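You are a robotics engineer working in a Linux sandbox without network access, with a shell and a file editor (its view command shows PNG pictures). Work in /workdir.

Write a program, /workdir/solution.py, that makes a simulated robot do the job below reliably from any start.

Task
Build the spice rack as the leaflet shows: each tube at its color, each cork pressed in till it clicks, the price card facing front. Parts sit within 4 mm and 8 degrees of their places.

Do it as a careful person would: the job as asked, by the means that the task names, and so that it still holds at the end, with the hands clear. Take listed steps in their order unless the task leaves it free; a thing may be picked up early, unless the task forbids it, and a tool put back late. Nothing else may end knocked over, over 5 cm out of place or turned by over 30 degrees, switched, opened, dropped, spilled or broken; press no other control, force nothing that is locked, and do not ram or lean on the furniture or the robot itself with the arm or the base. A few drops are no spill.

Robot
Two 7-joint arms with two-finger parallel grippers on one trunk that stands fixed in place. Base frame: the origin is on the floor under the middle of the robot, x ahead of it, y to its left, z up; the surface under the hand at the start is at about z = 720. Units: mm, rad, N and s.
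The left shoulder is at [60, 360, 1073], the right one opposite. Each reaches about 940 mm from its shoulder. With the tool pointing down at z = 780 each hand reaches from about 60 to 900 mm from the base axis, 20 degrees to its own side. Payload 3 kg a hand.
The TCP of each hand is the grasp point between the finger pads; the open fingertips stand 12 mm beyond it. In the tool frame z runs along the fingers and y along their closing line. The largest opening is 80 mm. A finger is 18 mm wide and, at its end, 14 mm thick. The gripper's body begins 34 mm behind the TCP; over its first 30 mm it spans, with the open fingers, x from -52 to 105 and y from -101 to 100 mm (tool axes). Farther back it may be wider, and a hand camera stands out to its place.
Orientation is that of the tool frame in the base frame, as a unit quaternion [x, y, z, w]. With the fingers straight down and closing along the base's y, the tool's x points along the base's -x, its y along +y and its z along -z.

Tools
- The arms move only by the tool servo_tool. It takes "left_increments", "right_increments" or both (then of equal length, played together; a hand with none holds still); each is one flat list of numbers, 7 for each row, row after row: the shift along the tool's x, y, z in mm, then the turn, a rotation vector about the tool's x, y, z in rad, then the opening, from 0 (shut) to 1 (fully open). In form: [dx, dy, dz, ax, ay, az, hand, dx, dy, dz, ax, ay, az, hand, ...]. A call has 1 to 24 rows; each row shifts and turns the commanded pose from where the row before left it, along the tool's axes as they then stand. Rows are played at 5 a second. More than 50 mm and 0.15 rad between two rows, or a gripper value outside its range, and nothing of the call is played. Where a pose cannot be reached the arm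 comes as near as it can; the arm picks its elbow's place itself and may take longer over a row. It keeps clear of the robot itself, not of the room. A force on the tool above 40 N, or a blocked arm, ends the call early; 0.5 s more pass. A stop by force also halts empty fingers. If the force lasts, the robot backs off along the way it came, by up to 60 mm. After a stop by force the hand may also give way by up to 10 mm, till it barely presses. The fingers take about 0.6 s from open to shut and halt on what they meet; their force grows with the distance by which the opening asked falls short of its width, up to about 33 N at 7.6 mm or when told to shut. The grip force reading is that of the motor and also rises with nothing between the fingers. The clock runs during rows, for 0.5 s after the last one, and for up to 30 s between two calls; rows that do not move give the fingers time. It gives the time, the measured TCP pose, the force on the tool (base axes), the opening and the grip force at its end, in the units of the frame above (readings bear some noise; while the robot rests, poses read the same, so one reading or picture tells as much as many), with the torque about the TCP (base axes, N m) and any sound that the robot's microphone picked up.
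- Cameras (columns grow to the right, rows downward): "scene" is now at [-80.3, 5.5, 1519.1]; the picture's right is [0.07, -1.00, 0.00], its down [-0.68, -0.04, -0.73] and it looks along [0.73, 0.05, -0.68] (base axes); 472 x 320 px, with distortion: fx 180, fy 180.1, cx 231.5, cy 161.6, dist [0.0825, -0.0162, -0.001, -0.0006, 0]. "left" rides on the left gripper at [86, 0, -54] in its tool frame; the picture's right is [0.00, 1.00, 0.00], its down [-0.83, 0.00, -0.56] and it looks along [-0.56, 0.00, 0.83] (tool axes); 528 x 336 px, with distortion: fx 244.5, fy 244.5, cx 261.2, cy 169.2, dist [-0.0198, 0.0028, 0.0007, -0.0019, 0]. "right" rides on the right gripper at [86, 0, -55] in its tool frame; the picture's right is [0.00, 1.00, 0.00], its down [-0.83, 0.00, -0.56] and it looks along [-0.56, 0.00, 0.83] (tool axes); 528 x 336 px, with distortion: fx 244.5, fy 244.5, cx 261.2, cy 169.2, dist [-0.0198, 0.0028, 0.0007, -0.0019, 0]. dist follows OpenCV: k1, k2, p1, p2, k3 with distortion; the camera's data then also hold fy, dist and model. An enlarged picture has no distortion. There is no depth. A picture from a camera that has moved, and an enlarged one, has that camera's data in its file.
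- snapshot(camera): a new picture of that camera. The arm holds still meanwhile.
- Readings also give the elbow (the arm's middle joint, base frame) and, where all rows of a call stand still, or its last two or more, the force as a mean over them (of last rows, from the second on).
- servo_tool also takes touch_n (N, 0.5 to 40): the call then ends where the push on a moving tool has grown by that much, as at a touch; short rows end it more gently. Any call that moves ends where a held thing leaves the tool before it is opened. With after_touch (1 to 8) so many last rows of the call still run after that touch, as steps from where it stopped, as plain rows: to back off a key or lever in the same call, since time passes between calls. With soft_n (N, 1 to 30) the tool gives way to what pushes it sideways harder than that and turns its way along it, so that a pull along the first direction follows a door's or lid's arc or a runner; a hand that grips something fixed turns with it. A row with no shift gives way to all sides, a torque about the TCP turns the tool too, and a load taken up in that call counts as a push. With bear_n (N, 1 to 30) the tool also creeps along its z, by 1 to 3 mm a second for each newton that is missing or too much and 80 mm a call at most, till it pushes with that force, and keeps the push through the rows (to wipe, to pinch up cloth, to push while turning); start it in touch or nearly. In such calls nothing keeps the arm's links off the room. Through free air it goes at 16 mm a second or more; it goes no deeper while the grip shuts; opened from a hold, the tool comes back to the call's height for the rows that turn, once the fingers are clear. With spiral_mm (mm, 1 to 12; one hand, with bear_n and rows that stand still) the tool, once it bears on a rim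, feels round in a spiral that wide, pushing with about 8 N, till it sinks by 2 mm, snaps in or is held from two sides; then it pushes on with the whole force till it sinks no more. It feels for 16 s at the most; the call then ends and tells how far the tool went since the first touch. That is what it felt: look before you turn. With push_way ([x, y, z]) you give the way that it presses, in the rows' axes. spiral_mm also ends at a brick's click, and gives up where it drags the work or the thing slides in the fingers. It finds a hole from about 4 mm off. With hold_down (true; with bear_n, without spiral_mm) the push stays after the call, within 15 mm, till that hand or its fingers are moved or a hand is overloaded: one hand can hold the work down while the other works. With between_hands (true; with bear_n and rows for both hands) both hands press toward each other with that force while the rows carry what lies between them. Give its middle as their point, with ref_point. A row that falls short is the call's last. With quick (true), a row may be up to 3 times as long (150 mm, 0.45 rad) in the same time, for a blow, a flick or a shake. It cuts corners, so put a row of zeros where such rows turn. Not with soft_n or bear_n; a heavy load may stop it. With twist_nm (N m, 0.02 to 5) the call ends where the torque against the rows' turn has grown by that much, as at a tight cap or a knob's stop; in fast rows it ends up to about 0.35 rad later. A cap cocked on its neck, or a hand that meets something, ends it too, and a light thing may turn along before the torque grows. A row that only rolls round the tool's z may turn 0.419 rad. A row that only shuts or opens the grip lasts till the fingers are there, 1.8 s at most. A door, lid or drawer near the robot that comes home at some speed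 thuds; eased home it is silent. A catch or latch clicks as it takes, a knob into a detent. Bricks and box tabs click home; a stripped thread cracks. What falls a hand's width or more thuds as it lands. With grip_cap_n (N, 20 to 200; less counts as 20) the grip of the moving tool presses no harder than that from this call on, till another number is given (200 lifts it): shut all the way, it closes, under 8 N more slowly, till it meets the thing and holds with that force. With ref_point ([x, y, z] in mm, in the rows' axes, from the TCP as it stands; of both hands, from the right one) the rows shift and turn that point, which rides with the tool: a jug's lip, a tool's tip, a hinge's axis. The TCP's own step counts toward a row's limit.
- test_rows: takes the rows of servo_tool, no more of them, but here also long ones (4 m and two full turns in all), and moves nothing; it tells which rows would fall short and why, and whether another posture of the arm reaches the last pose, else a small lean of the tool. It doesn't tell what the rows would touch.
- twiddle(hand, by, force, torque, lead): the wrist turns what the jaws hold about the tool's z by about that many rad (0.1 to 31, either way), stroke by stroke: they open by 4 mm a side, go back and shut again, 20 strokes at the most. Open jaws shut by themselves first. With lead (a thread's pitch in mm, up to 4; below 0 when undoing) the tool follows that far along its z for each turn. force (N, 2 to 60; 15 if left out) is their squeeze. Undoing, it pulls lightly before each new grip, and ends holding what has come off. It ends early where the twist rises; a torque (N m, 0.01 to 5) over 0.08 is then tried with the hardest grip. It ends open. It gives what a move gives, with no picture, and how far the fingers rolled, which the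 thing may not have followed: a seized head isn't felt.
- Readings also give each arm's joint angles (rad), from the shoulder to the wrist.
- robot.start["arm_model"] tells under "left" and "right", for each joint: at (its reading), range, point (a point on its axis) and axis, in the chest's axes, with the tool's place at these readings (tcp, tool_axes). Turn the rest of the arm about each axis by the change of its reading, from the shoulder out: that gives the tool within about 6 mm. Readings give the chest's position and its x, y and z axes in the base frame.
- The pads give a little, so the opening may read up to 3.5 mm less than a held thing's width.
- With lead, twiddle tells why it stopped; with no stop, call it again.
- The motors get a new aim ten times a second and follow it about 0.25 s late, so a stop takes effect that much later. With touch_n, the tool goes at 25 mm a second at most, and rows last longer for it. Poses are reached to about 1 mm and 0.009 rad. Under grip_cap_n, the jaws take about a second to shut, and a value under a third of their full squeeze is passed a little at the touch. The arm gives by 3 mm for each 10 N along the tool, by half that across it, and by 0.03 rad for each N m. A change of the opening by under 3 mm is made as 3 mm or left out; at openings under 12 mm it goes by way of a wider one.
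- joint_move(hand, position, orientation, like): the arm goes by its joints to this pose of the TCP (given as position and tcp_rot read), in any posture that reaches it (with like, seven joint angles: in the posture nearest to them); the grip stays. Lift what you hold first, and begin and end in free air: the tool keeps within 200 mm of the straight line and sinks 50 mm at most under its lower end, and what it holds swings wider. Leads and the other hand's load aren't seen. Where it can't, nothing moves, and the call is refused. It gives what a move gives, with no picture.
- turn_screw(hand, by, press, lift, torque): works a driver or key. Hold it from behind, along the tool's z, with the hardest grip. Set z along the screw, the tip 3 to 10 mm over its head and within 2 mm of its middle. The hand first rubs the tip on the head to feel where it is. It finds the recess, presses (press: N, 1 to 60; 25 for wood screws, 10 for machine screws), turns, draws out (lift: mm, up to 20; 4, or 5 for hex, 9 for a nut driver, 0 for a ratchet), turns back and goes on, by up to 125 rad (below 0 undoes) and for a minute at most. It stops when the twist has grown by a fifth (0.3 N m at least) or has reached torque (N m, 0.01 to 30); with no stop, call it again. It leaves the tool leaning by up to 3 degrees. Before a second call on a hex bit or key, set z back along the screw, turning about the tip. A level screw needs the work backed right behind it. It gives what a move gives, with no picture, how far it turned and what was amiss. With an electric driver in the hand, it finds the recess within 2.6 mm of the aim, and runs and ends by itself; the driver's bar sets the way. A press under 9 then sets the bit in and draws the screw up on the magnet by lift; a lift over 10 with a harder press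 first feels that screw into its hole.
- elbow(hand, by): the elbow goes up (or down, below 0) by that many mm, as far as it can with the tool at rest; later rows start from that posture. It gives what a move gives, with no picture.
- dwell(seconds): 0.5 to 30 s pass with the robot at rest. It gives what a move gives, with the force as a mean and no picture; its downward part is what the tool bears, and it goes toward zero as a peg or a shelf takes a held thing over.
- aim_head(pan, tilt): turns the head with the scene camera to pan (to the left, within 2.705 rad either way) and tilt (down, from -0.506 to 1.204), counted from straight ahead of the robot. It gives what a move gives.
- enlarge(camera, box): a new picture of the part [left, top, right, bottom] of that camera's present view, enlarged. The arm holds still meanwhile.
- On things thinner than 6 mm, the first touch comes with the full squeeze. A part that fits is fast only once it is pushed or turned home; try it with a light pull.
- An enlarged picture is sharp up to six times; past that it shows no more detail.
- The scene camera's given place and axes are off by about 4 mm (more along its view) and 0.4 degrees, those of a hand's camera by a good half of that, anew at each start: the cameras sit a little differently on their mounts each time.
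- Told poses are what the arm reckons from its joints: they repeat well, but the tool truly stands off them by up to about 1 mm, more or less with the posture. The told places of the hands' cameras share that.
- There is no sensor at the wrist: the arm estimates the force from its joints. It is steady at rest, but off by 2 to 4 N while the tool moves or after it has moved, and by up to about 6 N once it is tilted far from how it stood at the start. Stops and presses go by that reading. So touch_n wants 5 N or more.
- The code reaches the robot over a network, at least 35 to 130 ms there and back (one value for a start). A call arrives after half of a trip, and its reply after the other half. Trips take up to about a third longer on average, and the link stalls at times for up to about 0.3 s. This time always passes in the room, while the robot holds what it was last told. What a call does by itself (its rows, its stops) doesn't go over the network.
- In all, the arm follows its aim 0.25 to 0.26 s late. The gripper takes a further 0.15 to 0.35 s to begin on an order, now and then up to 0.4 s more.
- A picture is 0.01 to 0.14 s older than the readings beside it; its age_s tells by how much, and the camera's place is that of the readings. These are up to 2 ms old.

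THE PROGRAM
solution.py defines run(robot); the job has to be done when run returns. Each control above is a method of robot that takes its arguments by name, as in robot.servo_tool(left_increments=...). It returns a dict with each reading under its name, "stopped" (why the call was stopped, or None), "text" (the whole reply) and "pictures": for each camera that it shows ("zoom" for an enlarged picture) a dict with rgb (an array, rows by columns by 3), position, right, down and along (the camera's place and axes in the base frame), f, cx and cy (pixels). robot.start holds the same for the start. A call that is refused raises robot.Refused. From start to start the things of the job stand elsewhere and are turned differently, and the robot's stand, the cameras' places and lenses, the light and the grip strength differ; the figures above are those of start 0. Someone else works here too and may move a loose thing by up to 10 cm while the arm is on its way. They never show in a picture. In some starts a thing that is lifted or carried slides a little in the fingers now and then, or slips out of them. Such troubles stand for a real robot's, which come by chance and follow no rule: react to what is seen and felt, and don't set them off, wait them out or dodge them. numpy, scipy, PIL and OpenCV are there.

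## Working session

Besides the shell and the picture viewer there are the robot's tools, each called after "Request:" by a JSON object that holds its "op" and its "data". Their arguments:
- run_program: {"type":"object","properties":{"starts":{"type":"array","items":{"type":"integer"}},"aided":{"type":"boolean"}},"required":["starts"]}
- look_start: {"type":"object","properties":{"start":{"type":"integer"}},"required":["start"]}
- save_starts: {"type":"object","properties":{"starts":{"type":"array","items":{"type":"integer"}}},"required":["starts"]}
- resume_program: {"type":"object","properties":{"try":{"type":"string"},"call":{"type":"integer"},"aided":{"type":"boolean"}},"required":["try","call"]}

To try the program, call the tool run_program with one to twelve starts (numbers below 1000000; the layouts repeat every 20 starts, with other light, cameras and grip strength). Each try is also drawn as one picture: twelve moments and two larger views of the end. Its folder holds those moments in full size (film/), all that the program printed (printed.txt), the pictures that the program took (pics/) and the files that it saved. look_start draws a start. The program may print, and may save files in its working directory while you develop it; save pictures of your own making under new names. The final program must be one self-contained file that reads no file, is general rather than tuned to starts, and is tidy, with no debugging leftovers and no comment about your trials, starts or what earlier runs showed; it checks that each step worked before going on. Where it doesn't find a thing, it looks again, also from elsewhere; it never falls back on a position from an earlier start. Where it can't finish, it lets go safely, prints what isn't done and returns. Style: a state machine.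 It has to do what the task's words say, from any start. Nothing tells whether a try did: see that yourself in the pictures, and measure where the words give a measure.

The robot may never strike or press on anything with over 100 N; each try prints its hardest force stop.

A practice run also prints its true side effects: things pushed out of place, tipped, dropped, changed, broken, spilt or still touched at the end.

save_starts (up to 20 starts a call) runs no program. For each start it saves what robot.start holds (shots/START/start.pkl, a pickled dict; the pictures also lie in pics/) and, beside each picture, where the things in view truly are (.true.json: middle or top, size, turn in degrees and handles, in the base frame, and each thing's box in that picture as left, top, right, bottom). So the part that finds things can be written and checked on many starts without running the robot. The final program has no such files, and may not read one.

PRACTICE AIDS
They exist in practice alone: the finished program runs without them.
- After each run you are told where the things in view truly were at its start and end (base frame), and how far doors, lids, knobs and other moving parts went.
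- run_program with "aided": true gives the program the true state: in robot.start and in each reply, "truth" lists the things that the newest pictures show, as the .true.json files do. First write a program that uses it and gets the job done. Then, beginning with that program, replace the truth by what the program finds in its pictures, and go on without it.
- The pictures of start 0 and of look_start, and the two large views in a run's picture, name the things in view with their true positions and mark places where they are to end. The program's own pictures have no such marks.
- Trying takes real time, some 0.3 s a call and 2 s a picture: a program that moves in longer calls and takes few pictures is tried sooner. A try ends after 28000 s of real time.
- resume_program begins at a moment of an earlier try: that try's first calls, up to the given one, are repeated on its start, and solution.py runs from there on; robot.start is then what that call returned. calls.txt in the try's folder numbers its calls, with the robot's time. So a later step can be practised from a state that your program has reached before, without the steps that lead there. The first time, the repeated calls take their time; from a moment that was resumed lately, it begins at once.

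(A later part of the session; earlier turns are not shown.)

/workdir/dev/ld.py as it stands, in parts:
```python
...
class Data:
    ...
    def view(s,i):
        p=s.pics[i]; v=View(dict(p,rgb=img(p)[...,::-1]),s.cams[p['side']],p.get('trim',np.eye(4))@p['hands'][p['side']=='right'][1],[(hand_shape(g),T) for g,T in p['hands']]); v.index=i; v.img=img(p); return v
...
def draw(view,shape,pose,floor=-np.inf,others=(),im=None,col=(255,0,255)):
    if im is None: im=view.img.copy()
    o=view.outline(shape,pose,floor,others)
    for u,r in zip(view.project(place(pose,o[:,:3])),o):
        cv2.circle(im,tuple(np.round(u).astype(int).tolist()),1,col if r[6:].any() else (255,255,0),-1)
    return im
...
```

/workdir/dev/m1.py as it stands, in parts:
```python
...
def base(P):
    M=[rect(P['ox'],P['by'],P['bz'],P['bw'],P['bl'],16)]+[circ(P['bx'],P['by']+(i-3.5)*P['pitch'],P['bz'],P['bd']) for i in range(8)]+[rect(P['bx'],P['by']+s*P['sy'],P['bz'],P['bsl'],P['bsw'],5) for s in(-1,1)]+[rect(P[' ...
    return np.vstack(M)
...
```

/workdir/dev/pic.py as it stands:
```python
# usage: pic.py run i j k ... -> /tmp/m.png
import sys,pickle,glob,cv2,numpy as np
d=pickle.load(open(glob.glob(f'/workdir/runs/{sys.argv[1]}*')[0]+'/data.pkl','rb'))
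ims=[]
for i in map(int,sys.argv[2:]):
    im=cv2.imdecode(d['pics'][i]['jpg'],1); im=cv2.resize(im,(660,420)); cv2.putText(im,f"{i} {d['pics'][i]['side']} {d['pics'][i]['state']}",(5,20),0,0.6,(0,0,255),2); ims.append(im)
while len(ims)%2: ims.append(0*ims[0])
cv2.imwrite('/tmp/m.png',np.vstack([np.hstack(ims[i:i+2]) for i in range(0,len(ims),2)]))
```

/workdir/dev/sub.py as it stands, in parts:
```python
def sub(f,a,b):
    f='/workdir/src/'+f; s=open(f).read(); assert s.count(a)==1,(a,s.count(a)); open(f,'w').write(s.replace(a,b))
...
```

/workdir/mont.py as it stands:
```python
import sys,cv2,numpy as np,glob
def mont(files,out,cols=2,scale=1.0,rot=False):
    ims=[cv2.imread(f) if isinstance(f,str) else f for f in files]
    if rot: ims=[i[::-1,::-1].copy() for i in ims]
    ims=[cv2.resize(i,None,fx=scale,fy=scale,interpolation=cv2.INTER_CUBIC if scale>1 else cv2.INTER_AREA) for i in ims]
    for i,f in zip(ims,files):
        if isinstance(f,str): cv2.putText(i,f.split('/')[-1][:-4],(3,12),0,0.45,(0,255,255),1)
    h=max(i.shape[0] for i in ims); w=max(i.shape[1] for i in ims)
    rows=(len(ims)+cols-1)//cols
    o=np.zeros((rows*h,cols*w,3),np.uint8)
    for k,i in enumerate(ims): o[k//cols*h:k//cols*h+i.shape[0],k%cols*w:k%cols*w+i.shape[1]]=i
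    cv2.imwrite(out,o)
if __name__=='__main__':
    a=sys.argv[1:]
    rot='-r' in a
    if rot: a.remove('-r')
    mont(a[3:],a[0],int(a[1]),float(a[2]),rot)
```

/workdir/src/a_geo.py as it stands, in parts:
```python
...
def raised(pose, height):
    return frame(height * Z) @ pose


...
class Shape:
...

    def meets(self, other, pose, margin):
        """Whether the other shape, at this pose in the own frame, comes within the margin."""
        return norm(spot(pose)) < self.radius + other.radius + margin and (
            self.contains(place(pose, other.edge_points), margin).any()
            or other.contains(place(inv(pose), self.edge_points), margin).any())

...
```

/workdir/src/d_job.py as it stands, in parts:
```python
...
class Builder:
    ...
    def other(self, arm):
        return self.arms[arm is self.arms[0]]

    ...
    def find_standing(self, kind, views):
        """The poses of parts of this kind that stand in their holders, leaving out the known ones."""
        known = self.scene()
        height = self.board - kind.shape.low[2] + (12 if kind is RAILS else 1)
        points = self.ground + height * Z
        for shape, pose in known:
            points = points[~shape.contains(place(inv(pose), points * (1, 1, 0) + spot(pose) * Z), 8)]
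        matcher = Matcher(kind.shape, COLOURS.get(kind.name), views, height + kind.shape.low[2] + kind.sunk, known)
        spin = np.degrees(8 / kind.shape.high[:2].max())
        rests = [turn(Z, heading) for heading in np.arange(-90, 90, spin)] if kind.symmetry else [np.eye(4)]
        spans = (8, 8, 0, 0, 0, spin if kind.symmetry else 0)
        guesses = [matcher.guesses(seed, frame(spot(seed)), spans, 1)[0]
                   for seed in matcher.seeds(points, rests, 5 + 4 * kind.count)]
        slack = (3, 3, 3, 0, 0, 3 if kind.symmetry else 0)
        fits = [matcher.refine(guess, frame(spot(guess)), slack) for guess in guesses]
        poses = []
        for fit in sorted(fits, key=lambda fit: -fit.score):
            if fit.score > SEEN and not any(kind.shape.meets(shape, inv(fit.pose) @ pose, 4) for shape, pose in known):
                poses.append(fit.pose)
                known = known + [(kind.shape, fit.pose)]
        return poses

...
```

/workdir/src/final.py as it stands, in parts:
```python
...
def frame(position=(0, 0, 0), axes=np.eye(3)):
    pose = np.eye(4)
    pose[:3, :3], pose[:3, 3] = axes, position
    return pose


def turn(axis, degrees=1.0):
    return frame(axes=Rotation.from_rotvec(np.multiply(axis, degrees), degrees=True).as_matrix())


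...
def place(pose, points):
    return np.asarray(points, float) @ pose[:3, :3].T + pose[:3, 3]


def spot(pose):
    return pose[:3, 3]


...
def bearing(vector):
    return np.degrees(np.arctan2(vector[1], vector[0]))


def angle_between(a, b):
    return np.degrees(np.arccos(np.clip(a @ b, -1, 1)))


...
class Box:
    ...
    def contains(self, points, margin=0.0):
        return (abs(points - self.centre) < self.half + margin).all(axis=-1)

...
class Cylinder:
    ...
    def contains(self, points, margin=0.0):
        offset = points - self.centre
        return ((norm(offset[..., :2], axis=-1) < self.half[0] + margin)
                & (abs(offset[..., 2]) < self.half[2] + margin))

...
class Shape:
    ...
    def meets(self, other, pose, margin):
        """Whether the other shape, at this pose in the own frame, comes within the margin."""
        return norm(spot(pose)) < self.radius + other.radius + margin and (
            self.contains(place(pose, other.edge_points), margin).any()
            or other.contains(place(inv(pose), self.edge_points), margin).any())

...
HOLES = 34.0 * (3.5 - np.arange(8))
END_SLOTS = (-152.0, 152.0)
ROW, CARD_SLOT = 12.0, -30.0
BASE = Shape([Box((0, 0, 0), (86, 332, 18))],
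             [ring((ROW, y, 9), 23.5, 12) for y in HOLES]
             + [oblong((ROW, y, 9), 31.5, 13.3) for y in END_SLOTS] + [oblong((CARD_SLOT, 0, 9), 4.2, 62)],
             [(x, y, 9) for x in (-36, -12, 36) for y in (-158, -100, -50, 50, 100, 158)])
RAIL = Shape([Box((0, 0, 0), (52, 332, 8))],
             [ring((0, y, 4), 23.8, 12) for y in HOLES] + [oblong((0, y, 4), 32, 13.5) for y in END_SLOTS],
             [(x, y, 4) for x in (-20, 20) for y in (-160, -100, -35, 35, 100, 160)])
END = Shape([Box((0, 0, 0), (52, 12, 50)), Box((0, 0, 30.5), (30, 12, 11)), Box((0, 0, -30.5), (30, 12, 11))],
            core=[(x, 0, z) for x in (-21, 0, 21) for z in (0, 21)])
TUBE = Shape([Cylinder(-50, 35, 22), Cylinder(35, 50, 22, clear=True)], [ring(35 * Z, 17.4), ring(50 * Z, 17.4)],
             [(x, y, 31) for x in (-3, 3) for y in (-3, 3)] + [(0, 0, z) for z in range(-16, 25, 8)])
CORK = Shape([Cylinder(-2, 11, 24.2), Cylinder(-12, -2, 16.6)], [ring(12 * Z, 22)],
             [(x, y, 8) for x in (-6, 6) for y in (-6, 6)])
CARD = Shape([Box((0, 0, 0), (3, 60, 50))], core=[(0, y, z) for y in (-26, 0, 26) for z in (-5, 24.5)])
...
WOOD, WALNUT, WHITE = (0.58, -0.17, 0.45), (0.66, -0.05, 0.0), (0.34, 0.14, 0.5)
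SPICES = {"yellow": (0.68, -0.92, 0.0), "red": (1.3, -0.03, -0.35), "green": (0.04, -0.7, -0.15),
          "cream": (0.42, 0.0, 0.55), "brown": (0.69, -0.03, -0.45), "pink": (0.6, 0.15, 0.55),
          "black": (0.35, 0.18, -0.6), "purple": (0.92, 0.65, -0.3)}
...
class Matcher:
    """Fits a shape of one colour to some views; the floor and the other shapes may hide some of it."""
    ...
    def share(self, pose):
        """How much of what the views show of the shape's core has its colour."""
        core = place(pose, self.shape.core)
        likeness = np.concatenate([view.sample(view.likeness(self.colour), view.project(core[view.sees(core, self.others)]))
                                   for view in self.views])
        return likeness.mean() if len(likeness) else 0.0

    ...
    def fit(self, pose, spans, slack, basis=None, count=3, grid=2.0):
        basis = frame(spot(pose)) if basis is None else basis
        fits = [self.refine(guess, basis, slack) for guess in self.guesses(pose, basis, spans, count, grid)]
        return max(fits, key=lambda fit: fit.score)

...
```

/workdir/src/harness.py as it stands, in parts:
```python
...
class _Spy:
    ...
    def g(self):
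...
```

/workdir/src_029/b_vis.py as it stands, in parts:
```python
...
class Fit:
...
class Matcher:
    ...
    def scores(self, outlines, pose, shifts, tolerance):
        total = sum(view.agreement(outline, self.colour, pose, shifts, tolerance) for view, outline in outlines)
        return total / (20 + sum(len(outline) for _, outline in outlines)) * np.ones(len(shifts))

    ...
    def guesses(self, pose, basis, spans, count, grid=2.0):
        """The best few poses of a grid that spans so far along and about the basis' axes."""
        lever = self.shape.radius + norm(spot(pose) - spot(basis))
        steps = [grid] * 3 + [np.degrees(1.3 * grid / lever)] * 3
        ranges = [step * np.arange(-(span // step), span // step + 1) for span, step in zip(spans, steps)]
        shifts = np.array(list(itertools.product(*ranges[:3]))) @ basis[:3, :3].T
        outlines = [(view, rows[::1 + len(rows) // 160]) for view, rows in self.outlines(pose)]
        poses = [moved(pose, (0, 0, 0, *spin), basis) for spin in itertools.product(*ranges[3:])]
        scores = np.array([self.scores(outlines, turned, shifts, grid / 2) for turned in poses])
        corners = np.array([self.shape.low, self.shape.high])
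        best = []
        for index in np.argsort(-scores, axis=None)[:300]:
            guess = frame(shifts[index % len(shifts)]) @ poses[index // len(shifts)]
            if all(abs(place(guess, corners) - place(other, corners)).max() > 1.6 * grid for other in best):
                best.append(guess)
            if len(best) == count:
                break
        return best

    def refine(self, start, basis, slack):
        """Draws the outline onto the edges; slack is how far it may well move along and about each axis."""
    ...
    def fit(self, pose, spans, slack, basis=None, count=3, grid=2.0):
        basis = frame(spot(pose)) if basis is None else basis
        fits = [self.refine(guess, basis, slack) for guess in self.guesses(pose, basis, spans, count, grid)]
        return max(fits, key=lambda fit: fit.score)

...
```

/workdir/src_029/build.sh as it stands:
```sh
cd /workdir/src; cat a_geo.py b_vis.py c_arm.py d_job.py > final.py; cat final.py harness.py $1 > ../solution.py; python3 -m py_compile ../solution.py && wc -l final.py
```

View /tmp/m.png

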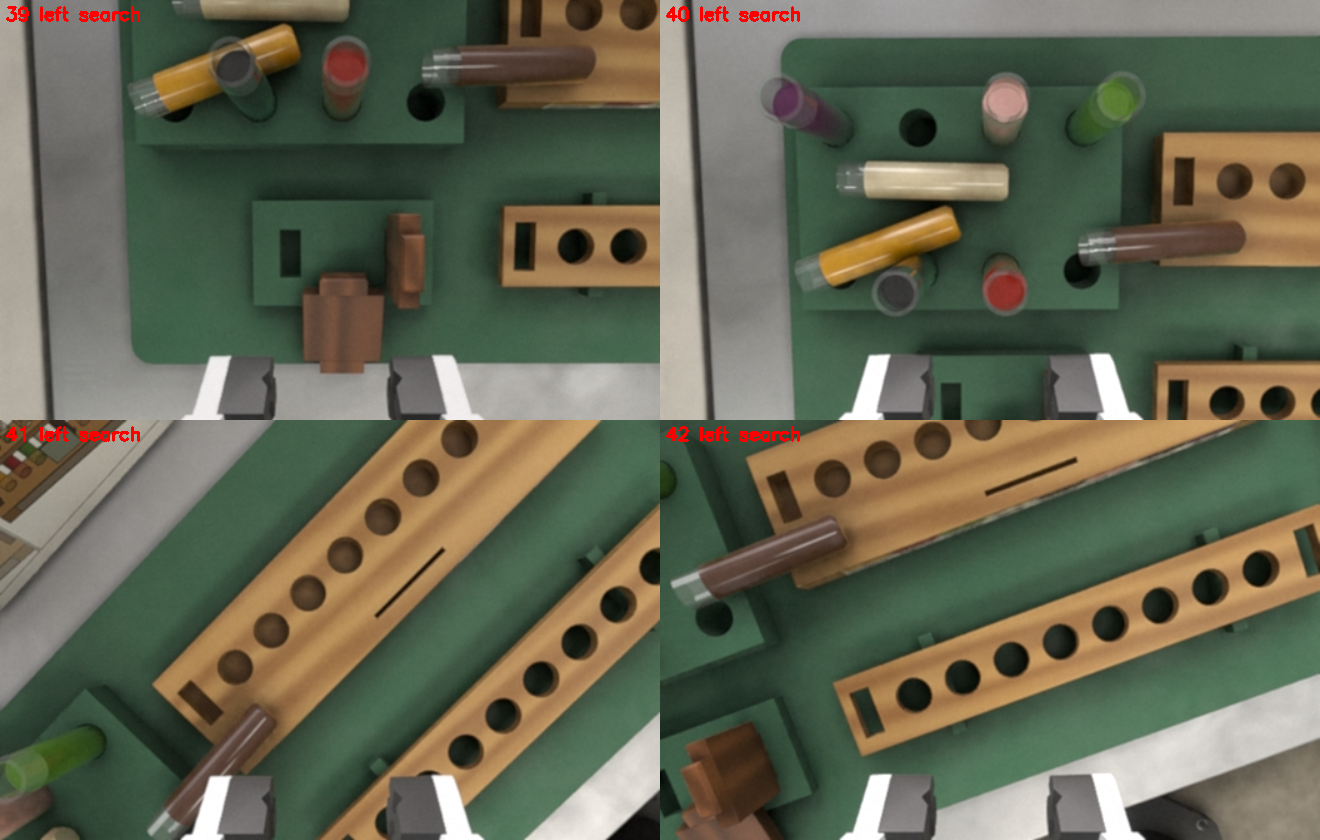

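```bash
cd /workdir; cat > dev/t20.py <<'EOF'
exec(open('dev/ld.py').read())
def lowest(shape,pose): return place(pose,shape.edge_points)[:,2].min()
def find_fallen(shape,colour,views,known,ground,board,verbose=True):
    matcher=Matcher(shape,colour,views,others=known)
    seeds=[]; t=time.time()
    for lean in (0,90):
        rests=[turn(Z,h)@turn(Y,-lean) for h in (range(0,360,15) if lean else [0])]
        points=np.vstack([ground+(board+s-lowest(shape,rests[0]))*Z for s in (0,13,26)])
        for sh,pose in known: points=points[~sh.contains(place(inv(pose),points),8)]
        seeds+=matcher.seeds(points,rests,6)
    t1=time.time()
    fits=[matcher.fit(seed,(6,4,6,10,20,0),(4,3,3,6,6,0),seed,count=2) for seed in seeds]
    if verbose:
        for s,f in zip(seeds,fits): print('   ',spot(s),spot(f.pose),f"lean {angle_between(Z,f.pose[:3,2]):.0f} head {bearing(-f.pose[:3,2]):.0f} s={f.score:.2f} share {matcher.share(f.pose):.2f}", any(shape.meets(sh,inv(f.pose)@p,-3) for sh,p in known))
        print(f'  {t1-t:.1f}s {time.time()-t1:.1f}s')
    return matcher,max(fits,key=lambda f:f.score,default=None)
ground=np.array([(x,y,0) for x in np.arange(610,935,4) for y in np.arange(-375,515,4)])
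def rack(base,tubes=8,corks=0):
    s=lambda x,y,z: base@frame((x,y,9+z))
    return [(BASE,base)]+[(END,s(ROW,y,25)) for y in END_SLOTS]+[(RAIL,s(ROW,0,54))]+[(TUBE,s(ROW,y,38)) for y in HOLES[:tubes]]+[(CORK,s(ROW,y,90)) for y in HOLES[:corks]]
if __name__=='__main__':
    ims=[]
    D=Data('030_start28')
    known=rack(D.base,8,2)+[(CORK,frame((x,y,744))) for x,y in ((747,-207),(747,-259),(747,-311),(812,-259),(812,-311))]+[(CARD,frame((667,-175,754)))]
    for first in (116,130,139,148):
        views=[D.view(i) for i in range(first,first+8)]
        k=known if first==116 else known[:-6]+known[-5:]+[(CORK,frame((746,-155,744)))]
        m,f=find_fallen(CORK,WOOD,views,k,ground,729)
        ims+=[draw(v,CORK,f.pose) for v in views[4:6]]
    D=Data('025_start2'); views=[D.view(i) for i in range(39,44)]
    known=[(BASE,D.base),(RAIL,frame((677,70,745)))]+[(TUBE,frame((x,y,779))) for x,y in ((767,341),(767,393),(857,289),(857,341),(857,445))]+[(END,frame((672,305,767)))]
    for name in ('yellow','cream','brown'):
        print(name); m,f=find_fallen(TUBE,SPICES[name],views,known,ground,729); ims.append(draw(views[1],TUBE,f.pose))
    known+=[(CORK,frame((x,y,744))) for x in (747,812) for y in (-155,-207,-259,-311) if (x,y)!=(747,-207)]
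    m,f=find_fallen(CORK,WOOD,views,known,ground,729); ims.append(draw(views[4],CORK,f.pose))
    cv2.imwrite('/tmp/m.png',np.vstack([np.hstack([cv2.resize(i,(528,336)) for i in ims[k:k+3]]) for k in range(0,12,3)]))
EOF
python3 dev/t20.py
```

```text
    [ 766. -147.  754.] [ 764.14 -147.07  750.  ] lean 5 head -102 s=0.42 share 1.00 False
    [ 766. -143.  741.] [ 764.34 -146.01  747.22] lean 4 head -88 s=0.37 share 1.00 False
    [ 746. -207.  767.] [ 747.08 -205.78  757.47] lean 4 head 22 s=0.61 share 0.98 True
    [ 746. -255.  767.] [ 747.26 -256.46  755.66] lean 3 head -73 s=0.58 share 1.00 True
    [ 806. -255.  767.] [ 813.36 -256.    759.61] lean 5 head -90 s=0.63 share 0.82 True
    [ 806. -303.  767.] [ 813.02 -304.57  758.27] lean 5 head 163 s=0.56 share 0.95 True
    [ 766.  -147.   754.1] [ 764.37 -145.94  755.28] lean 89 head -153 s=0.73 share 1.00 False
    [ 762.  -143.   741.1] [ 764.24 -145.72  754.06] lean 88 head -153 s=0.71 share 1.00 False
    [ 754.  -151.   754.1] [ 753.52 -153.33  749.66] lean 99 head -161 s=0.28 share 0.76 False
    [ 758.  -139.   754.1] [ 760.92 -141.73  755.85] lean 91 head 130 s=0.29 share 1.00 False
    [ 774.  -139.   754.1] [ 773.06 -141.45  754.71] lean 90 head 28 s=0.52 share 1.00 False
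    [ 766.  -147.   767.1] [ 764.37 -145.94  755.32] lean 89 head -153 s=0.72 share 1.00 False
  5.8s 3.5s
    [ 774. -143.  741.] [ 775.79 -143.94  751.75] lean 10 head -49 s=0.47 share 1.00 False
    [ 774. -143.  754.] [ 775.64 -143.78  752.02] lean 8 head -49 s=0.48 share 1.00 False
    [ 810. -255.  767.] [ 810.27 -255.76  758.84] lean 13 head -176 s=0.58 share 1.00 True
    [ 750. -255.  767.] [ 750.16 -257.38  755.86] lean 3 head -101 s=0.59 share 1.00 True
    [ 810. -303.  767.] [ 810.43 -306.2   755.48] lean 1 head -30 s=0.57 share 1.00 True
    [ 750. -303.  767.] [ 748.69 -309.05  749.11] lean 3 head -77 s=0.77 share 1.00 True
    [ 774.  -147.   754.1] [ 776.12 -145.78  752.31] lean 109 head -63 s=0.31 share 1.00 False
    [ 774.  -143.   741.1] [ 775.99 -143.84  748.89] lean 99 head -58 s=0.28 share 0.83 False
    [ 766.  -139.   754.1] [ 772.84 -140.19  752.19] lean 74 head 127 s=0.23 share 1.00 False
    [ 806.  -255.   767.1] [ 808.97 -256.23  762.75] lean 71 head -174 s=0.31 share 1.00 True
    [774.   61.  767.1] [774.82  65.35 770.58] lean 93 head -178 s=0.45 share 0.99 False
    [786.   57.  767.1] [786.87  54.88 771.73] lean 87 head 178 s=0.33 share 0.99 False
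  6.2s 3.9s
    [ 742. -303.  767.] [ 746.38 -306.44  758.44] lean 4 head -91 s=0.50 share 0.89 True
    [ 774. -143.  741.] [ 775.63 -144.1   750.52] lean 9 head -57 s=0.48 share 1.00 False
    [ 774. -143.  754.] [ 775.75 -143.47  750.74] lean 5 head 0 s=0.49 share 1.00 False
    [ 810. -255.  767.] [ 813.41 -256.65  760.72] lean 6 head -93 s=0.56 share 0.76 True
    [ 746. -255.  767.] [ 750.93 -256.52  757.01] lean 0 head 106 s=0.56 share 0.98 True
    [ 806. -303.  767.] [ 808.94 -306.48  757.92] lean 2 head -54 s=0.56 share 0.91 True
    [ 774.  -147.   754.1] [ 775.74 -144.59  751.23] lean 92 head -57 s=0.34 share 0.98 False
    [ 778.  -143.   741.1] [ 775.84 -144.33  749.  ] lean 93 head -55 s=0.32 share 0.93 False
    [ 766.  -139.   754.1] [ 774.57 -142.46  749.83] lean 102 head 116 s=0.35 share 1.00 False
    [850.  -95.  767.1] [848.52 -96.52 767.96] lean 82 head 3 s=0.26 share 0.93 False
    [774.   81.  767.1] [774.32  77.16 767.49] lean 97 head -180 s=0.39 share 1.00 False
    [774.   69.  767.1] [774.5   73.52 768.97] lean 97 head -179 s=0.39 share 1.00 False
  5.4s 3.9s
    [ 810. -303.  767.] [ 812.9  -308.29  751.29] lean 2 head -148 s=0.77 share 1.00 True
    [ 774. -143.  754.] [ 775.81 -143.77  752.37] lean 6 head -37 s=0.52 share 1.00 False
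    [ 774. -143.  741.] [ 775.73 -144.16  750.71] lean 9 head -81 s=0.50 share 1.00 False
    [ 750. -255.  767.] [ 748.65 -257.52  752.  ] lean 2 head -148 s=0.78 share 1.00 True
    [ 750. -303.  767.] [ 749.01 -309.07  750.76] lean 3 head -101 s=0.78 share 1.00 True
    [ 810. -255.  767.] [ 813.33 -256.74  759.27] lean 3 head -80 s=0.50 share 0.83 True
    [ 774.  -143.   754.1] [ 775.11 -143.74  755.18] lean 86 head 10 s=0.31 share 1.00 False
    [782.   85.  767.1] [774.62  84.94 773.67] lean 94 head -179 s=0.39 share 0.98 False
    [782.   53.  767.1] [774.89  56.63 773.78] lean 94 head -179 s=0.36 share 1.00 False
    [ 770.  -147.   741.1] [ 773.25 -142.    747.02] lean 98 head 98 s=0.30 share 1.00 False
    [ 750.  -303.   767.1] [ 749.23 -304.66  756.75] lean 108 head 81 s=0.34 share 1.00 True
    [ 774.  -135.   741.1] [ 774.98 -141.72  746.46] lean 96 head 98 s=0.31 share 1.00 False
  8.8s 5.4s
yellow
    [798. 373. 805.] [797.8  375.87 801.83] lean 4 head 85 s=0.47 share 0.62 False
    [786. 381. 779.] [790.08 377.   772.89] lean 14 head 8 s=0.29 share 0.56 False
    [778. 421. 779.] [772.46 420.87 773.68] lean 21 head -15 s=0.17 share 0.55 False
    [794. 369. 792.] [798.27 373.42 797.02] lean 2 head 96 s=0.38 share 0.55 False
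    [794. 369. 779.] [799.36 373.42 783.37] lean 2 head -3 s=0.37 share 0.49 False
    [782. 417. 753.] [782.03 415.7  763.99] lean 89 head -69 s=0.71 share 0.86 False
    [782. 413. 766.] [782.   415.47 764.77] lean 90 head -69 s=0.72 share 0.87 False
    [790. 401. 766.] [787.31 402.05 763.28] lean 93 head 111 s=0.67 share 0.71 False
    [786. 417. 740.] [781.15 414.86 748.67] lean 113 head -68 s=0.42 share 0.84 False
    [790. 401. 753.] [787.33 402.16 762.56] lean 94 head 111 s=0.66 share 0.71 False
    [790. 401. 740.] [787.36 403.6  748.17] lean 95 head 110 s=0.44 share 0.76 False
  3.5s 7.0s
cream
    [934. 153. 805.] [940.22 154.28 810.73] lean 15 head 166 s=0.12 share 0.74 False
    [818. 349. 779.] [821.98 352.53 772.01] lean 8 head 78 s=0.34 share 0.99 False
    [818. 349. 792.] [821.65 352.93 788.82] lean 8 head 79 s=0.34 share 0.99 False
    [818. 349. 805.] [821.08 350.29 809.72] lean 3 head -64 s=0.55 share 1.00 False
    [822. 401. 779.] [821.8  396.72 777.22] lean 9 head -73 s=0.44 share 1.00 False
    [818. 397. 792.] [821.55 394.78 790.64] lean 8 head -66 s=0.40 share 0.99 False
    [822. 389. 766.] [823.34 387.39 764.9 ] lean 92 head -92 s=0.82 share 1.00 False
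    [826. 389. 753.] [823.48 387.49 764.24] lean 91 head -92 s=0.79 share 1.00 False
    [822. 373. 766.] [822.85 372.4  765.22] lean 88 head 88 s=0.60 share 1.00 False
    [826. 373. 753.] [823.55 373.03 761.76] lean 95 head 89 s=0.52 share 1.00 False
    [826. 397. 740.] [823.38 394.51 744.89] lean 107 head -91 s=0.41 share 0.89 False
    [822. 401. 766.] [823.82 394.29 762.42] lean 109 head -93 s=0.56 share 1.00 False
  3.6s 7.0s
brown
    [818. 125. 779.] [819.09 122.45 772.58] lean 3 head -32 s=0.45 share 0.78 True
    [818.  97. 779.] [821.4   93.02 772.76] lean 8 head -47 s=0.47 share 0.89 True
    [814. 125. 792.] [821.42 122.33 785.56] lean 3 head -17 s=0.44 share 0.75 True
    [818.  73. 779.] [819.81  68.11 773.35] lean 5 head -48 s=0.33 share 0.86 True
    [814. 101. 792.] [820.02  96.55 785.36] lean 6 head -6 s=0.31 share 0.85 True
    [818.  49. 779.] [821.36  49.1  774.1 ] lean 12 head 66 s=0.36 share 0.74 True
    [786. 237. 766.] [785.98 243.23 761.45] lean 99 head 94 s=0.39 share 0.75 True
    [786. 225. 766.] [786.78 228.6  759.82] lean 101 head 93 s=0.43 share 0.78 True
    [786. 249. 766.] [785.98 243.23 761.45] lean 99 head 94 s=0.39 share 0.75 True
    [786. 245. 753.] [785.9  243.31 761.  ] lean 99 head 93 s=0.39 share 0.76 True
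    [786. 261. 766.] [784.11 254.75 770.26] lean 70 head 88 s=0.31 share 0.72 False
    [822.  25. 766.] [821.46  19.17 762.14] lean 109 head 94 s=0.37 share 0.81 True
  3.5s 9.3s
    [ 742. -255.  767.] [ 744.65 -256.39  761.56] lean 5 head -54 s=0.80 share 1.00 True
    [ 742. -159.  767.] [ 744.5  -157.82  760.48] lean 3 head 76 s=0.79 share 1.00 True
    [ 742. -303.  767.] [ 744.86 -306.17  758.55] lean 2 head -59 s=0.77 share 1.00 True
    [ 802. -255.  767.] [ 806.43 -256.72  760.02] lean 10 head -35 s=0.73 share 1.00 True
    [ 802. -207.  767.] [ 805.79 -207.08  758.65] lean 4 head 99 s=0.77 share 1.00 True
    [ 802. -159.  767.] [ 806.66 -157.74  758.82] lean 2 head 41 s=0.75 share 1.00 True
    [ 770.  -271.   767.1] [ 770.38 -271.68  764.26] lean 84 head 88 s=0.67 share 1.00 False
    [ 778.  -275.   741.1] [ 775.15 -274.95  747.49] lean 87 head 90 s=0.65 share 1.00 False
    [ 774.  -271.   754.1] [ 772.98 -273.6   754.4 ] lean 86 head 89 s=0.70 share 1.00 False
    [794.  381.  754.1] [796.45 381.51 759.8 ] lean 71 head -159 s=0.48 share 0.88 False
    [806.  385.  741.1] [803.25 384.78 738.46] lean 108 head 24 s=0.39 share 0.24 False
    [794.  381.  767.1] [794.96 381.55 763.36] lean 70 head -160 s=0.49 share 0.84 False
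  4.3s 2.2s
```

```bash
cd /workdir; python3 dev/pic.py 030_start28 134 135 138 147; grep -n "^==" runs/030_start29/log.txt | cut -c1-80 | head -40; grep -n "^==" runs/030_start27/log.txt | cut -c1-80 | sed -n '4p;8p;13p;14p'
```

```text
49:== end left -> [824.  -81.7 771.6] call 30 t50
74:== end left -> [824.2 -81.8 771.6] call 77 t151
87:== end left -> [824.4 222.2 771.6] call 97 t182
101:== rail left -> [824.3  70.2 800.6] call 121 t214
126:== rail left -> [824.3  70.3 800.6] call 170 t311
139:== yellow left -> [824.4 189.3 784.6] call 190 t343
153:== red left -> [824.4 155.3 784.6] call 215 t384
167:== green left -> [824.3 121.3 784.6] call 236 t417
192:== green left -> [824.4 121.3 784.6] call 284 t496
206:== cream left -> [824.4  87.3 784.6] call 307 t535
220:== brown left -> [824.4  53.3 784.6] call 331 t570
234:== pink left -> [824.4  19.3 784.6] call 355 t604
248:== black left -> [824.4 -14.7 784.6] call 376 t638
262:== purple left -> [824.3 -48.7 784.6] call 398 t672
276:== cork left -> [824.5 189.3 836.6] call 422 t708
291:== cork right -> [ 746.8 -155.2  743.5] call 440 t737
303:== cork left -> [824.5 155.3 836.6] call 462 t770
318:== cork right -> [ 746.9 -155.8  742.8] call 486 t812
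330:== cork left -> [824.4 121.3 836.6] call 505 t844
345:== cork right -> [824.4  87.3 836.6] call 529 t885
360:== cork right -> [824.4  53.3 836.6] call 549 t924
375:== cork right -> [824.4  19.3 836.6] call 567 t953
390:== cork right -> [824.4 -14.7 836.6] call 586 t983
405:== cork right -> [824.3 -48.7 836.6] call 607 t1015
420:== card right -> [782.4  70.3 759.6] call 625 t1045
447:== card right -> [782.1  70.4 759.6] call 673 t1132
89:== yellow left -> [823.  190.4 785.5] call 95 t173
145:== cream left -> [823.4  89.1 785.5] call 196 t363
216:== cork left -> [823.2 191.1 837.5] call 311 t586
231:== cork right -> [ 747.  -154.9  744.4] call 330 t618
```

View /tmp/m.png

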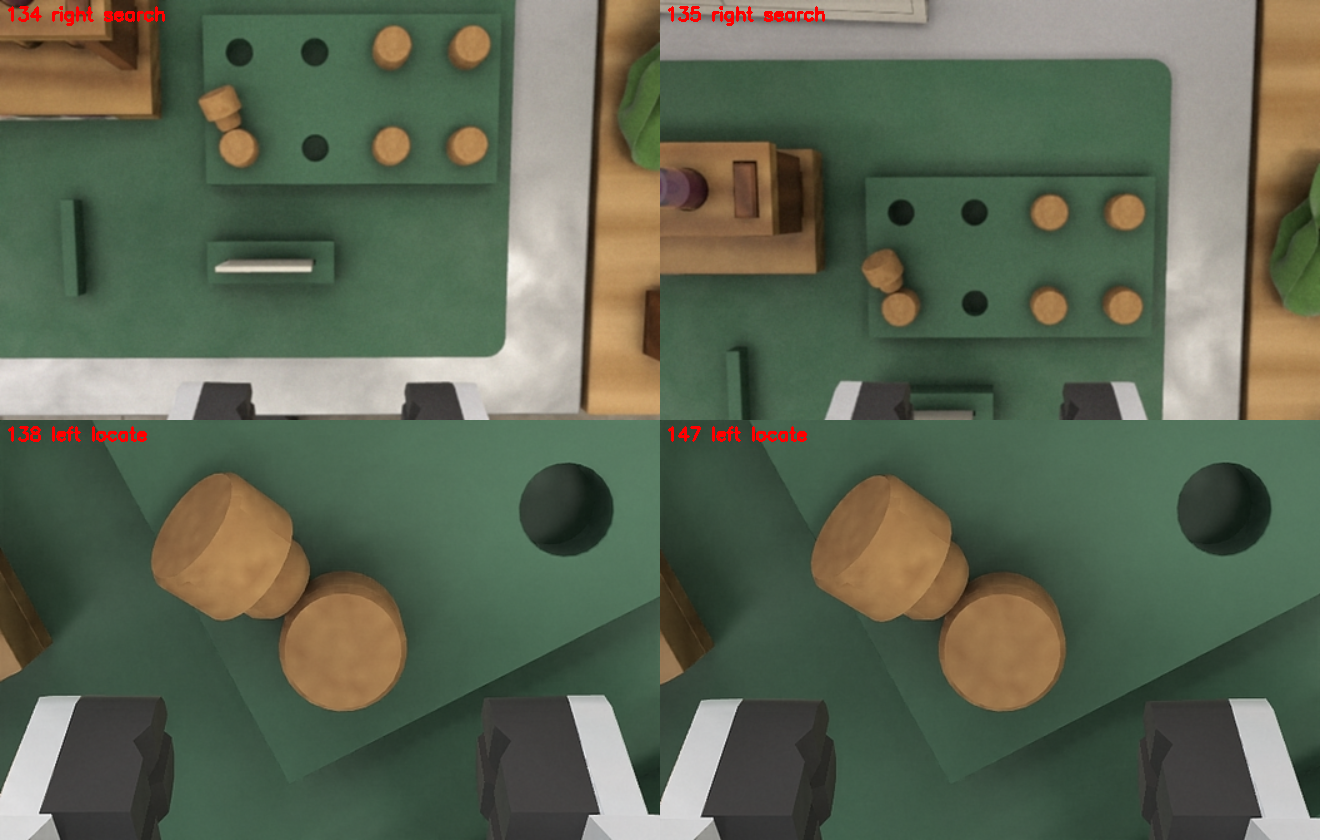

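```bash
cd /workdir; cat > /tmp/e2.py <<'EOF'
exec(open('/workdir/dev/sub.py').read())
sub('b_vis.py','''        """The best few poses of a grid that spans so far along and about the basis' axes."""''','''        """The best few fits on a grid that spans so far along and about the basis' axes."""''')
sub('b_vis.py','''            if all(abs(place(guess, corners) - place(other, corners)).max() > 1.6 * grid for other in best):
                best.append(guess)''','''            if all(abs(place(guess, corners) - place(other.pose, corners)).max() > 1.6 * grid for other in best):
                best.append(Fit(guess, scores.flat[index]))''')
sub('b_vis.py',"self.refine(guess, basis, slack) for guess in","self.refine(guess.pose, basis, slack) for guess in")
sub('d_job.py',"matcher.guesses(seed, frame(spot(seed)), spans, 1)[0]\n","matcher.guesses(seed, frame(spot(seed)), spans, 1)[0].pose\n")
sub('a_geo.py','''    def meets(self, other, pose, margin):''','''    def heights(self, pose):
        """The heights of its lowest and its highest point at this pose."""
        heights = place(pose, self.edge_points)[:, 2]
        return heights.min(), heights.max()

    def meets(self, other, pose, margin):''')
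EOF
python3 /tmp/e2.py; sh src/build.sh; python3 - <<'EOF'
s=open('/workdir/dev/t20.py').read()
i=s.index('def lowest'); j=s.index('ground=np.array')
s=s[:i]+'''def find_fallen(shape,colour,views,known,ground,board,verbose=True):
    matcher=Matcher(shape,colour,views,others=known)
    t=time.time()
    def free(pose): return not any(shape.meets(other, inv(pose) @ at, -4) for other, at in known)
    lying=[turn(Z,h)@turn(Y,-90) for h in range(0,360,15)]
    lying,plumb=[[raised(r,-shape.heights(r)[0]) for r in rests] for rests in (lying,[np.eye(4),turn(Y,180)])]
    points=np.vstack([ground+(board+s)*Z for s in (0,13,26)])
    feet=[]
    for rests in (lying,plumb[:1]):
        seeds=[seed for seed in matcher.seeds(points,rests,60) if free(seed)]
        for seed in seeds[:6]:
            foot=spot(seed)-spot(rests[0])
            if all(norm(foot-f)>15 for f in feet): feet.append(foot)
    t1=time.time()
    starts=[frame(foot)@rest for foot in feet for rest in lying+plumb]
    guesses=[matcher.guesses(s,frame(spot(s)),(9,9,6,0,0,0),1,grid=3)[0] for s in starts]
    guesses=sorted((g for g in guesses if free(g.pose)),key=lambda g:-g.score)[:8]
    t2=time.time()
    fits=[matcher.fit(g.pose,(4,2,4,8,16,0),(4,3,3,6,6,0),g.pose,count=1) for g in guesses]
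    if verbose:
        for s,f in zip(guesses,fits): print('   ',spot(s.pose),f"{s.score:.2f}",spot(f.pose),f"lean {angle_between(Z,f.pose[:3,2]):.0f} head {bearing(-f.pose[:3,2]):.0f} s={f.score:.2f} share {matcher.share(f.pose):.2f}", free(f.pose))
        print(f'  {len(feet)} feet {t1-t:.1f}s {t2-t1:.1f}s {time.time()-t2:.1f}s')
    return matcher,max(fits,key=lambda f:f.score,default=None)
'''+s[j:]
open('/workdir/dev/t20.py','w').write(s)
EOF
python3 dev/t20.py
```

```text
1322 final.py
    [ 750. -258.  748.] 0.86 [ 748.45 -257.67  744.75] lean 1 head -75 s=0.80 share 0.00 True
    [ 749. -207.  760.] 0.77 [ 748.78 -205.52  755.81] lean 179 head 42 s=0.57 share 0.00 True
    [ 766.  -147.   754.1] 0.76 [ 764.37 -145.94  755.28] lean 89 head -153 s=0.73 share 1.00 True
    [ 747. -258.  753.] 0.75 [ 748.6  -258.04  753.97] lean 177 head -85 s=0.61 share 0.00 True
    [ 763.  -147.   757.1] 0.68 [ 764.31 -145.97  755.21] lean 89 head -153 s=0.72 share 1.00 True
    [ 766. -147.  751.] 0.66 [ 764.   -147.3   750.96] lean 6 head -101 s=0.44 share 1.00 True
    [ 766. -144.  756.] 0.64 [ 766.27 -144.37  754.58] lean 166 head 43 s=0.43 share 1.00 True
    [ 763.  -145.   747.1] 0.62 [ 764.36 -145.96  755.13] lean 89 head -153 s=0.73 share 1.00 True
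  5 feet 9.3s 4.0s 2.0s
    [ 747. -258.  748.] 0.88 [ 748.17 -258.    745.84] lean 1 head -83 s=0.81 share 1.00 True
    [ 750. -310.  748.] 0.85 [ 748.49 -309.71  745.62] lean 1 head -6 s=0.79 share 0.00 True
    [ 746. -153.  748.] 0.84 [ 747.17 -154.43  744.81] lean 4 head -50 s=0.71 share 0.00 True
    [ 812. -258.  760.] 0.78 [ 813.11 -257.51  754.64] lean 179 head -64 s=0.53 share 0.00 True
    [ 747. -258.  753.] 0.76 [ 748.45 -258.14  755.46] lean 177 head -70 s=0.58 share 0.00 True
    [ 750. -310.  753.] 0.75 [ 748.35 -309.89  753.69] lean 180 head 165 s=0.56 share 0.00 True
    [ 746. -153.  753.] 0.71 [ 746.78 -153.56  752.93] lean 172 head 96 s=0.50 share 0.00 True
    [ 774. -143.  751.] 0.70 [ 775.51 -143.6   752.48] lean 6 head -41 s=0.49 share 1.00 True
  6 feet 8.7s 4.3s 1.4s
    [ 748. -258.  748.] 0.89 [ 748.38 -258.46  745.05] lean 2 head -21 s=0.79 share 0.00 True
    [ 747. -310.  748.] 0.84 [ 748.57 -310.3   744.98] lean 1 head 16 s=0.74 share 0.00 True
    [ 747. -153.  748.] 0.82 [ 747.22 -154.49  744.31] lean 1 head -62 s=0.70 share 0.00 True
    [ 748. -258.  753.] 0.76 [ 748.23 -258.79  754.04] lean 177 head -106 s=0.62 share 0.00 True
    [ 747. -310.  753.] 0.73 [ 749.15 -311.02  751.79] lean 173 head -7 s=0.52 share 0.00 True
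    [ 748. -309.  760.] 0.72 [ 748.34 -310.38  753.79] lean 179 head -175 s=0.55 share 0.00 True
    [ 774. -144.  751.] 0.69 [ 775.58 -143.97  750.98] lean 8 head -53 s=0.49 share 1.00 True
    [ 747. -153.  753.] 0.68 [ 747.08 -153.92  751.99] lean 174 head 84 s=0.51 share 0.00 True
  7 feet 7.2s 5.3s 1.4s
    [ 814. -257.  748.] 0.92 [ 813.81 -257.89  745.12] lean 2 head -94 s=0.79 share 0.00 True
    [ 750. -258.  748.] 0.89 [ 748.75 -258.14  745.67] lean 3 head -84 s=0.79 share 1.00 True
    [ 750. -310.  748.] 0.88 [ 749.14 -309.41  746.49] lean 3 head 61 s=0.78 share 1.00 True
    [ 747. -153.  748.] 0.86 [ 747.36 -154.15  744.77] lean 0 head 10 s=0.70 share 0.00 True
    [ 750. -258.  756.] 0.80 [ 748.88 -258.2   756.75] lean 177 head -61 s=0.59 share 0.00 True
    [ 813. -309.  760.] 0.79 [ 813.77 -309.63  755.41] lean 179 head -92 s=0.55 share 0.00 True
    [ 814. -257.  753.] 0.79 [ 813.84 -257.64  753.78] lean 178 head 43 s=0.48 share 0.00 True
    [ 750. -310.  753.] 0.78 [ 748.82 -309.97  754.81] lean 179 head -126 s=0.56 share 0.00 True
  8 feet 10.1s 6.2s 1.4s
yellow
    [779. 417. 759.] 0.62 [782.01 415.51 764.59] lean 89 head -69 s=0.72 share 0.87 True
    [795. 378. 779.] 0.56 [795.45 379.47 784.01] lean 176 head 74 s=0.43 share 0.70 True
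    [782. 417. 759.] 0.53 [782.03 415.75 763.78] lean 88 head -69 s=0.70 share 0.86 True
    [798. 376. 799.] 0.52 [796.23 378.91 796.87] lean 176 head 77 s=0.47 share 0.61 True
    [784. 401. 763.] 0.52 [787.14 401.99 764.05] lean 94 head 111 s=0.66 share 0.71 True
    [790. 404. 746.] 0.49 [786.37 403.06 753.97] lean 96 head 108 s=0.55 share 0.81 True
    [784. 401. 766.] 0.46 [787.34 401.69 764.05] lean 92 head 111 s=0.68 share 0.74 True
    [798. 376. 802.] 0.46 [796.75 377.27 797.18] lean 5 head 138 s=0.52 share 0.50 True
  5 feet 3.7s 2.6s 1.4s
cream
    [822. 386. 769.] 0.87 [823.35 387.41 764.82] lean 92 head -92 s=0.83 share 1.00 True
    [824. 388. 759.] 0.84 [823.38 387.43 764.73] lean 92 head -92 s=0.83 share 1.00 True
    [822. 373. 769.] 0.65 [822.89 372.4  765.13] lean 88 head 88 s=0.60 share 1.00 True
    [822. 382. 769.] 0.62 [823.27 387.35 765.14] lean 92 head -92 s=0.82 share 1.00 True
    [822. 386. 769.] 0.56 [823.1  387.59 765.49] lean 90 head 89 s=0.52 share 1.00 True
    [826. 394. 746.] 0.52 [825.49 393.47 749.38] lean 106 head -93 s=0.46 share 0.99 True
    [824. 388. 759.] 0.49 [823.17 387.69 765.29] lean 90 head 89 s=0.52 share 1.00 True
    [821. 394. 792.] 0.47 [822.24 391.52 787.51] lean 177 head 112 s=0.43 share 1.00 True
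  7 feet 4.1s 3.4s 1.7s
brown
    [820. 122. 799.] 0.59 [823.11 121.42 788.45] lean 180 head -86 s=0.45 share 0.67 False
    [661.  -2. 746.] 0.53 [661.8   -3.65 746.31] lean 91 head 89 s=0.43 share 0.51 True
    [786. 243. 763.] 0.50 [786.   242.56 760.65] lean 81 head -86 s=0.43 share 0.61 False
    [661.  64. 746.] 0.49 [661.87  63.35 746.7 ] lean 90 head 90 s=0.42 share 0.70 True
    [661.  -5. 746.] 0.49 [661.12  -3.42 742.29] lean 80 head -92 s=0.40 share 0.69 True
    [661.  22. 746.] 0.49 [661.44  16.87 744.24] lean 96 head 89 s=0.42 share 0.00 True
    [820. 154. 799.] 0.48 [820.56 154.26 795.59] lean 176 head -161 s=0.36 share 0.52 True
    [661.  28. 746.] 0.46 [661.72  28.88 745.9 ] lean 87 head -91 s=0.37 share 0.68 True
  10 feet 4.0s 5.1s 1.7s
    [ 742. -255.  770.] 0.81 [ 744.28 -256.03  764.21] lean 6 head -50 s=0.80 share 1.00 True
    [ 802. -255.  770.] 0.79 [ 804.95 -255.92  764.31] lean 11 head -23 s=0.71 share 1.00 True
    [ 770.  -271.   764.1] 0.76 [ 770.09 -271.47  765.45] lean 83 head 88 s=0.66 share 1.00 True
    [ 745. -255.  769.] 0.76 [ 742.62 -255.62  773.05] lean 170 head 175 s=0.66 share 1.00 True
    [ 745. -159.  766.] 0.75 [ 744.89 -157.47  766.37] lean 178 head -106 s=0.64 share 1.00 True
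    [ 745. -306.  763.] 0.75 [ 745.4  -306.07  764.34] lean 172 head 91 s=0.65 share 1.00 True
    [ 775.  -275.   747.1] 0.74 [ 774.57 -274.8   747.62] lean 87 head 89 s=0.66 share 1.00 True
    [ 805. -159.  769.] 0.71 [ 802.75 -159.66  772.  ] lean 162 head -153 s=0.64 share 1.00 True
  10 feet 6.2s 3.9s 0.7s
```

```bash
cd /workdir; python3 - <<'EOF'
s=open('/workdir/dev/t20.py').read()
s=s.replace('''    def free(pose): return not any(shape.meets(other, inv(pose) @ at, -4) for other, at in known)
''','''    def free(pose): return not any(other.contains(place(inv(at), spot(pose)*(1,1,0)+spot(at)*Z), 5) for other, at in known[1:]) and not BASE.contains(place(inv(known[0][1]),spot(pose)),5)
    for other,at in known[1:]: ground=ground[~other.contains(place(inv(at), ground+spot(at)*Z), 6)]
''').replace("seeds=[seed for seed in matcher.seeds(points,rests,60) if free(seed)]","seeds=matcher.seeds(points,rests,6)").replace("[:8]\n","[:6]\n")
open('/workdir/dev/t20.py','w').write(s)
EOF
python3 dev/t20.py
```

```text
    [ 765.  -147.   754.1] 0.83 [ 764.34 -145.95  755.31] lean 89 head -153 s=0.72 share 1.00 True
    [ 765.  -147.   754.1] 0.71 [ 764.32 -145.95  755.23] lean 89 head -153 s=0.72 share 1.00 True
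    [ 765. -147.  751.] 0.68 [ 764.89 -145.76  749.47] lean 1 head -171 s=0.41 share 1.00 True
    [ 768. -144.  756.] 0.63 [ 766.27 -144.37  754.6 ] lean 166 head 43 s=0.43 share 1.00 True
    [ 765.  -144.   754.1] 0.60 [ 764.73 -143.89  752.43] lean 102 head 101 s=0.34 share 1.00 True
    [ 765.  -147.   754.1] 0.59 [ 764.34 -146.01  755.24] lean 90 head -152 s=0.71 share 1.00 True
  7 feet 7.0s 5.8s 1.2s
    [ 774. -143.  751.] 0.70 [ 775.51 -143.6   752.48] lean 6 head -41 s=0.49 share 1.00 True
    [ 774. -143.  759.] 0.61 [ 774.21 -142.84  759.93] lean 167 head 150 s=0.35 share 1.00 True
    [ 774.  -143.   751.1] 0.54 [ 775.36 -142.05  750.16] lean 100 head 105 s=0.35 share 1.00 True
    [ 774.  -143.   754.1] 0.53 [ 775.12 -142.37  751.01] lean 99 head 102 s=0.37 share 1.00 True
    [ 774.  -143.   751.1] 0.50 [ 775.28 -142.06  749.49] lean 94 head 110 s=0.35 share 1.00 True
    [ 774.  -143.   757.1] 0.50 [ 773.08 -142.46  750.93] lean 90 head 53 s=0.28 share 1.00 True
  6 feet 7.6s 5.3s 1.5s
    [ 774. -144.  751.] 0.69 [ 775.58 -143.97  750.98] lean 8 head -53 s=0.49 share 1.00 True
    [ 774. -144.  756.] 0.61 [ 774.44 -143.88  757.41] lean 170 head -171 s=0.45 share 1.00 True
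    [ 774.  -144.   754.1] 0.55 [ 775.57 -141.98  749.52] lean 100 head 105 s=0.37 share 1.00 True
    [ 774.  -144.   754.1] 0.53 [ 775.04 -141.78  748.8 ] lean 92 head 99 s=0.36 share 1.00 True
    [ 774.  -144.   754.1] 0.52 [ 776.1  -143.35  751.16] lean 88 head -59 s=0.32 share 0.92 True
    [ 774.  -144.   754.1] 0.50 [ 775.18 -144.22  752.8 ] lean 85 head -51 s=0.42 share 0.97 True
  7 feet 5.9s 5.3s 1.2s
    [ 774. -143.  751.] 0.75 [ 775.79 -143.78  752.15] lean 6 head -42 s=0.52 share 1.00 True
    [ 774. -144.  760.] 0.66 [ 774.17 -144.04  758.58] lean 167 head 177 s=0.37 share 1.00 True
    [ 774. -143.  759.] 0.65 [ 774.12 -142.74  759.56] lean 165 head 145 s=0.41 share 1.00 True
    [ 774. -141.  761.] 0.54 [ 775.85 -143.66  753.05] lean 5 head -27 s=0.52 share 1.00 True
    [ 774.  -143.   754.1] 0.54 [ 775.41 -142.52  750.56] lean 98 head 99 s=0.35 share 1.00 True
    [ 774.  -143.   754.1] 0.54 [ 775.54 -142.38  750.28] lean 97 head 99 s=0.35 share 1.00 True
  7 feet 8.2s 7.1s 1.5s
yellow
    [779. 417. 759.] 0.62 [782.01 415.51 764.59] lean 89 head -69 s=0.72 share 0.87 True
    [795. 378. 779.] 0.56 [795.45 379.47 784.01] lean 176 head 74 s=0.43 share 0.70 True
    [782. 417. 759.] 0.53 [782.03 415.75 763.78] lean 88 head -69 s=0.70 share 0.86 True
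    [798. 376. 799.] 0.52 [796.23 378.91 796.87] lean 176 head 77 s=0.47 share 0.61 True
    [784. 401. 763.] 0.52 [787.14 401.99 764.05] lean 94 head 111 s=0.66 share 0.71 True
    [790. 404. 746.] 0.49 [786.37 403.06 753.97] lean 96 head 108 s=0.55 share 0.81 True
  5 feet 3.6s 3.0s 1.3s
cream
    [822. 386. 769.] 0.87 [823.35 387.41 764.82] lean 92 head -92 s=0.83 share 1.00 True
    [824. 388. 759.] 0.84 [823.38 387.43 764.73] lean 92 head -92 s=0.83 share 1.00 True
    [822. 373. 769.] 0.65 [822.89 372.4  765.13] lean 88 head 88 s=0.60 share 1.00 True
    [822. 382. 769.] 0.62 [823.27 387.35 765.14] lean 92 head -92 s=0.82 share 1.00 True
    [822. 386. 769.] 0.56 [823.1  387.59 765.49] lean 90 head 89 s=0.52 share 1.00 True
    [826. 394. 746.] 0.52 [825.49 393.47 749.38] lean 106 head -93 s=0.46 share 0.99 True
  7 feet 3.8s 3.7s 1.3s
brown
    [818. 122. 773.] 0.59 [821.39 121.85 767.86] lean 3 head 1 s=0.51 share 0.78 True
    [821. 122. 773.] 0.52 [823.8  121.13 768.68] lean 178 head -60 s=0.26 share 0.74 True
    [786. 243. 763.] 0.50 [786.   242.56 760.65] lean 81 head -86 s=0.43 share 0.61 True
    [818.  97. 773.] 0.49 [822.47  93.92 768.26] lean 8 head -34 s=0.43 share 0.89 True
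    [818.  70. 773.] 0.46 [821.12  64.1  773.81] lean 12 head -64 s=0.36 share 0.91 True
    [787. 229. 759.] 0.44 [786.84 228.65 759.67] lean 100 head 94 s=0.44 share 0.77 True
  7 feet 3.7s 4.1s 1.4s
    [ 770.  -271.   764.1] 0.76 [ 770.09 -271.47  765.45] lean 83 head 88 s=0.66 share 1.00 True
    [ 775.  -275.   747.1] 0.74 [ 774.57 -274.8   747.62] lean 87 head 89 s=0.66 share 1.00 True
    [ 770. -271.  772.] 0.60 [ 769.88 -270.46  773.83] lean 174 head -126 s=0.43 share 1.00 True
    [ 767. -268.  773.] 0.58 [ 766.73 -269.96  773.48] lean 12 head -46 s=0.49 share 1.00 True
    [ 770.  -271.   764.1] 0.58 [ 770.39 -271.72  764.  ] lean 84 head 87 s=0.65 share 1.00 True
    [ 775.  -275.   747.1] 0.58 [ 773.59 -273.83  752.47] lean 86 head 91 s=0.68 share 1.00 True
  7 feet 5.2s 3.3s 0.6s
```

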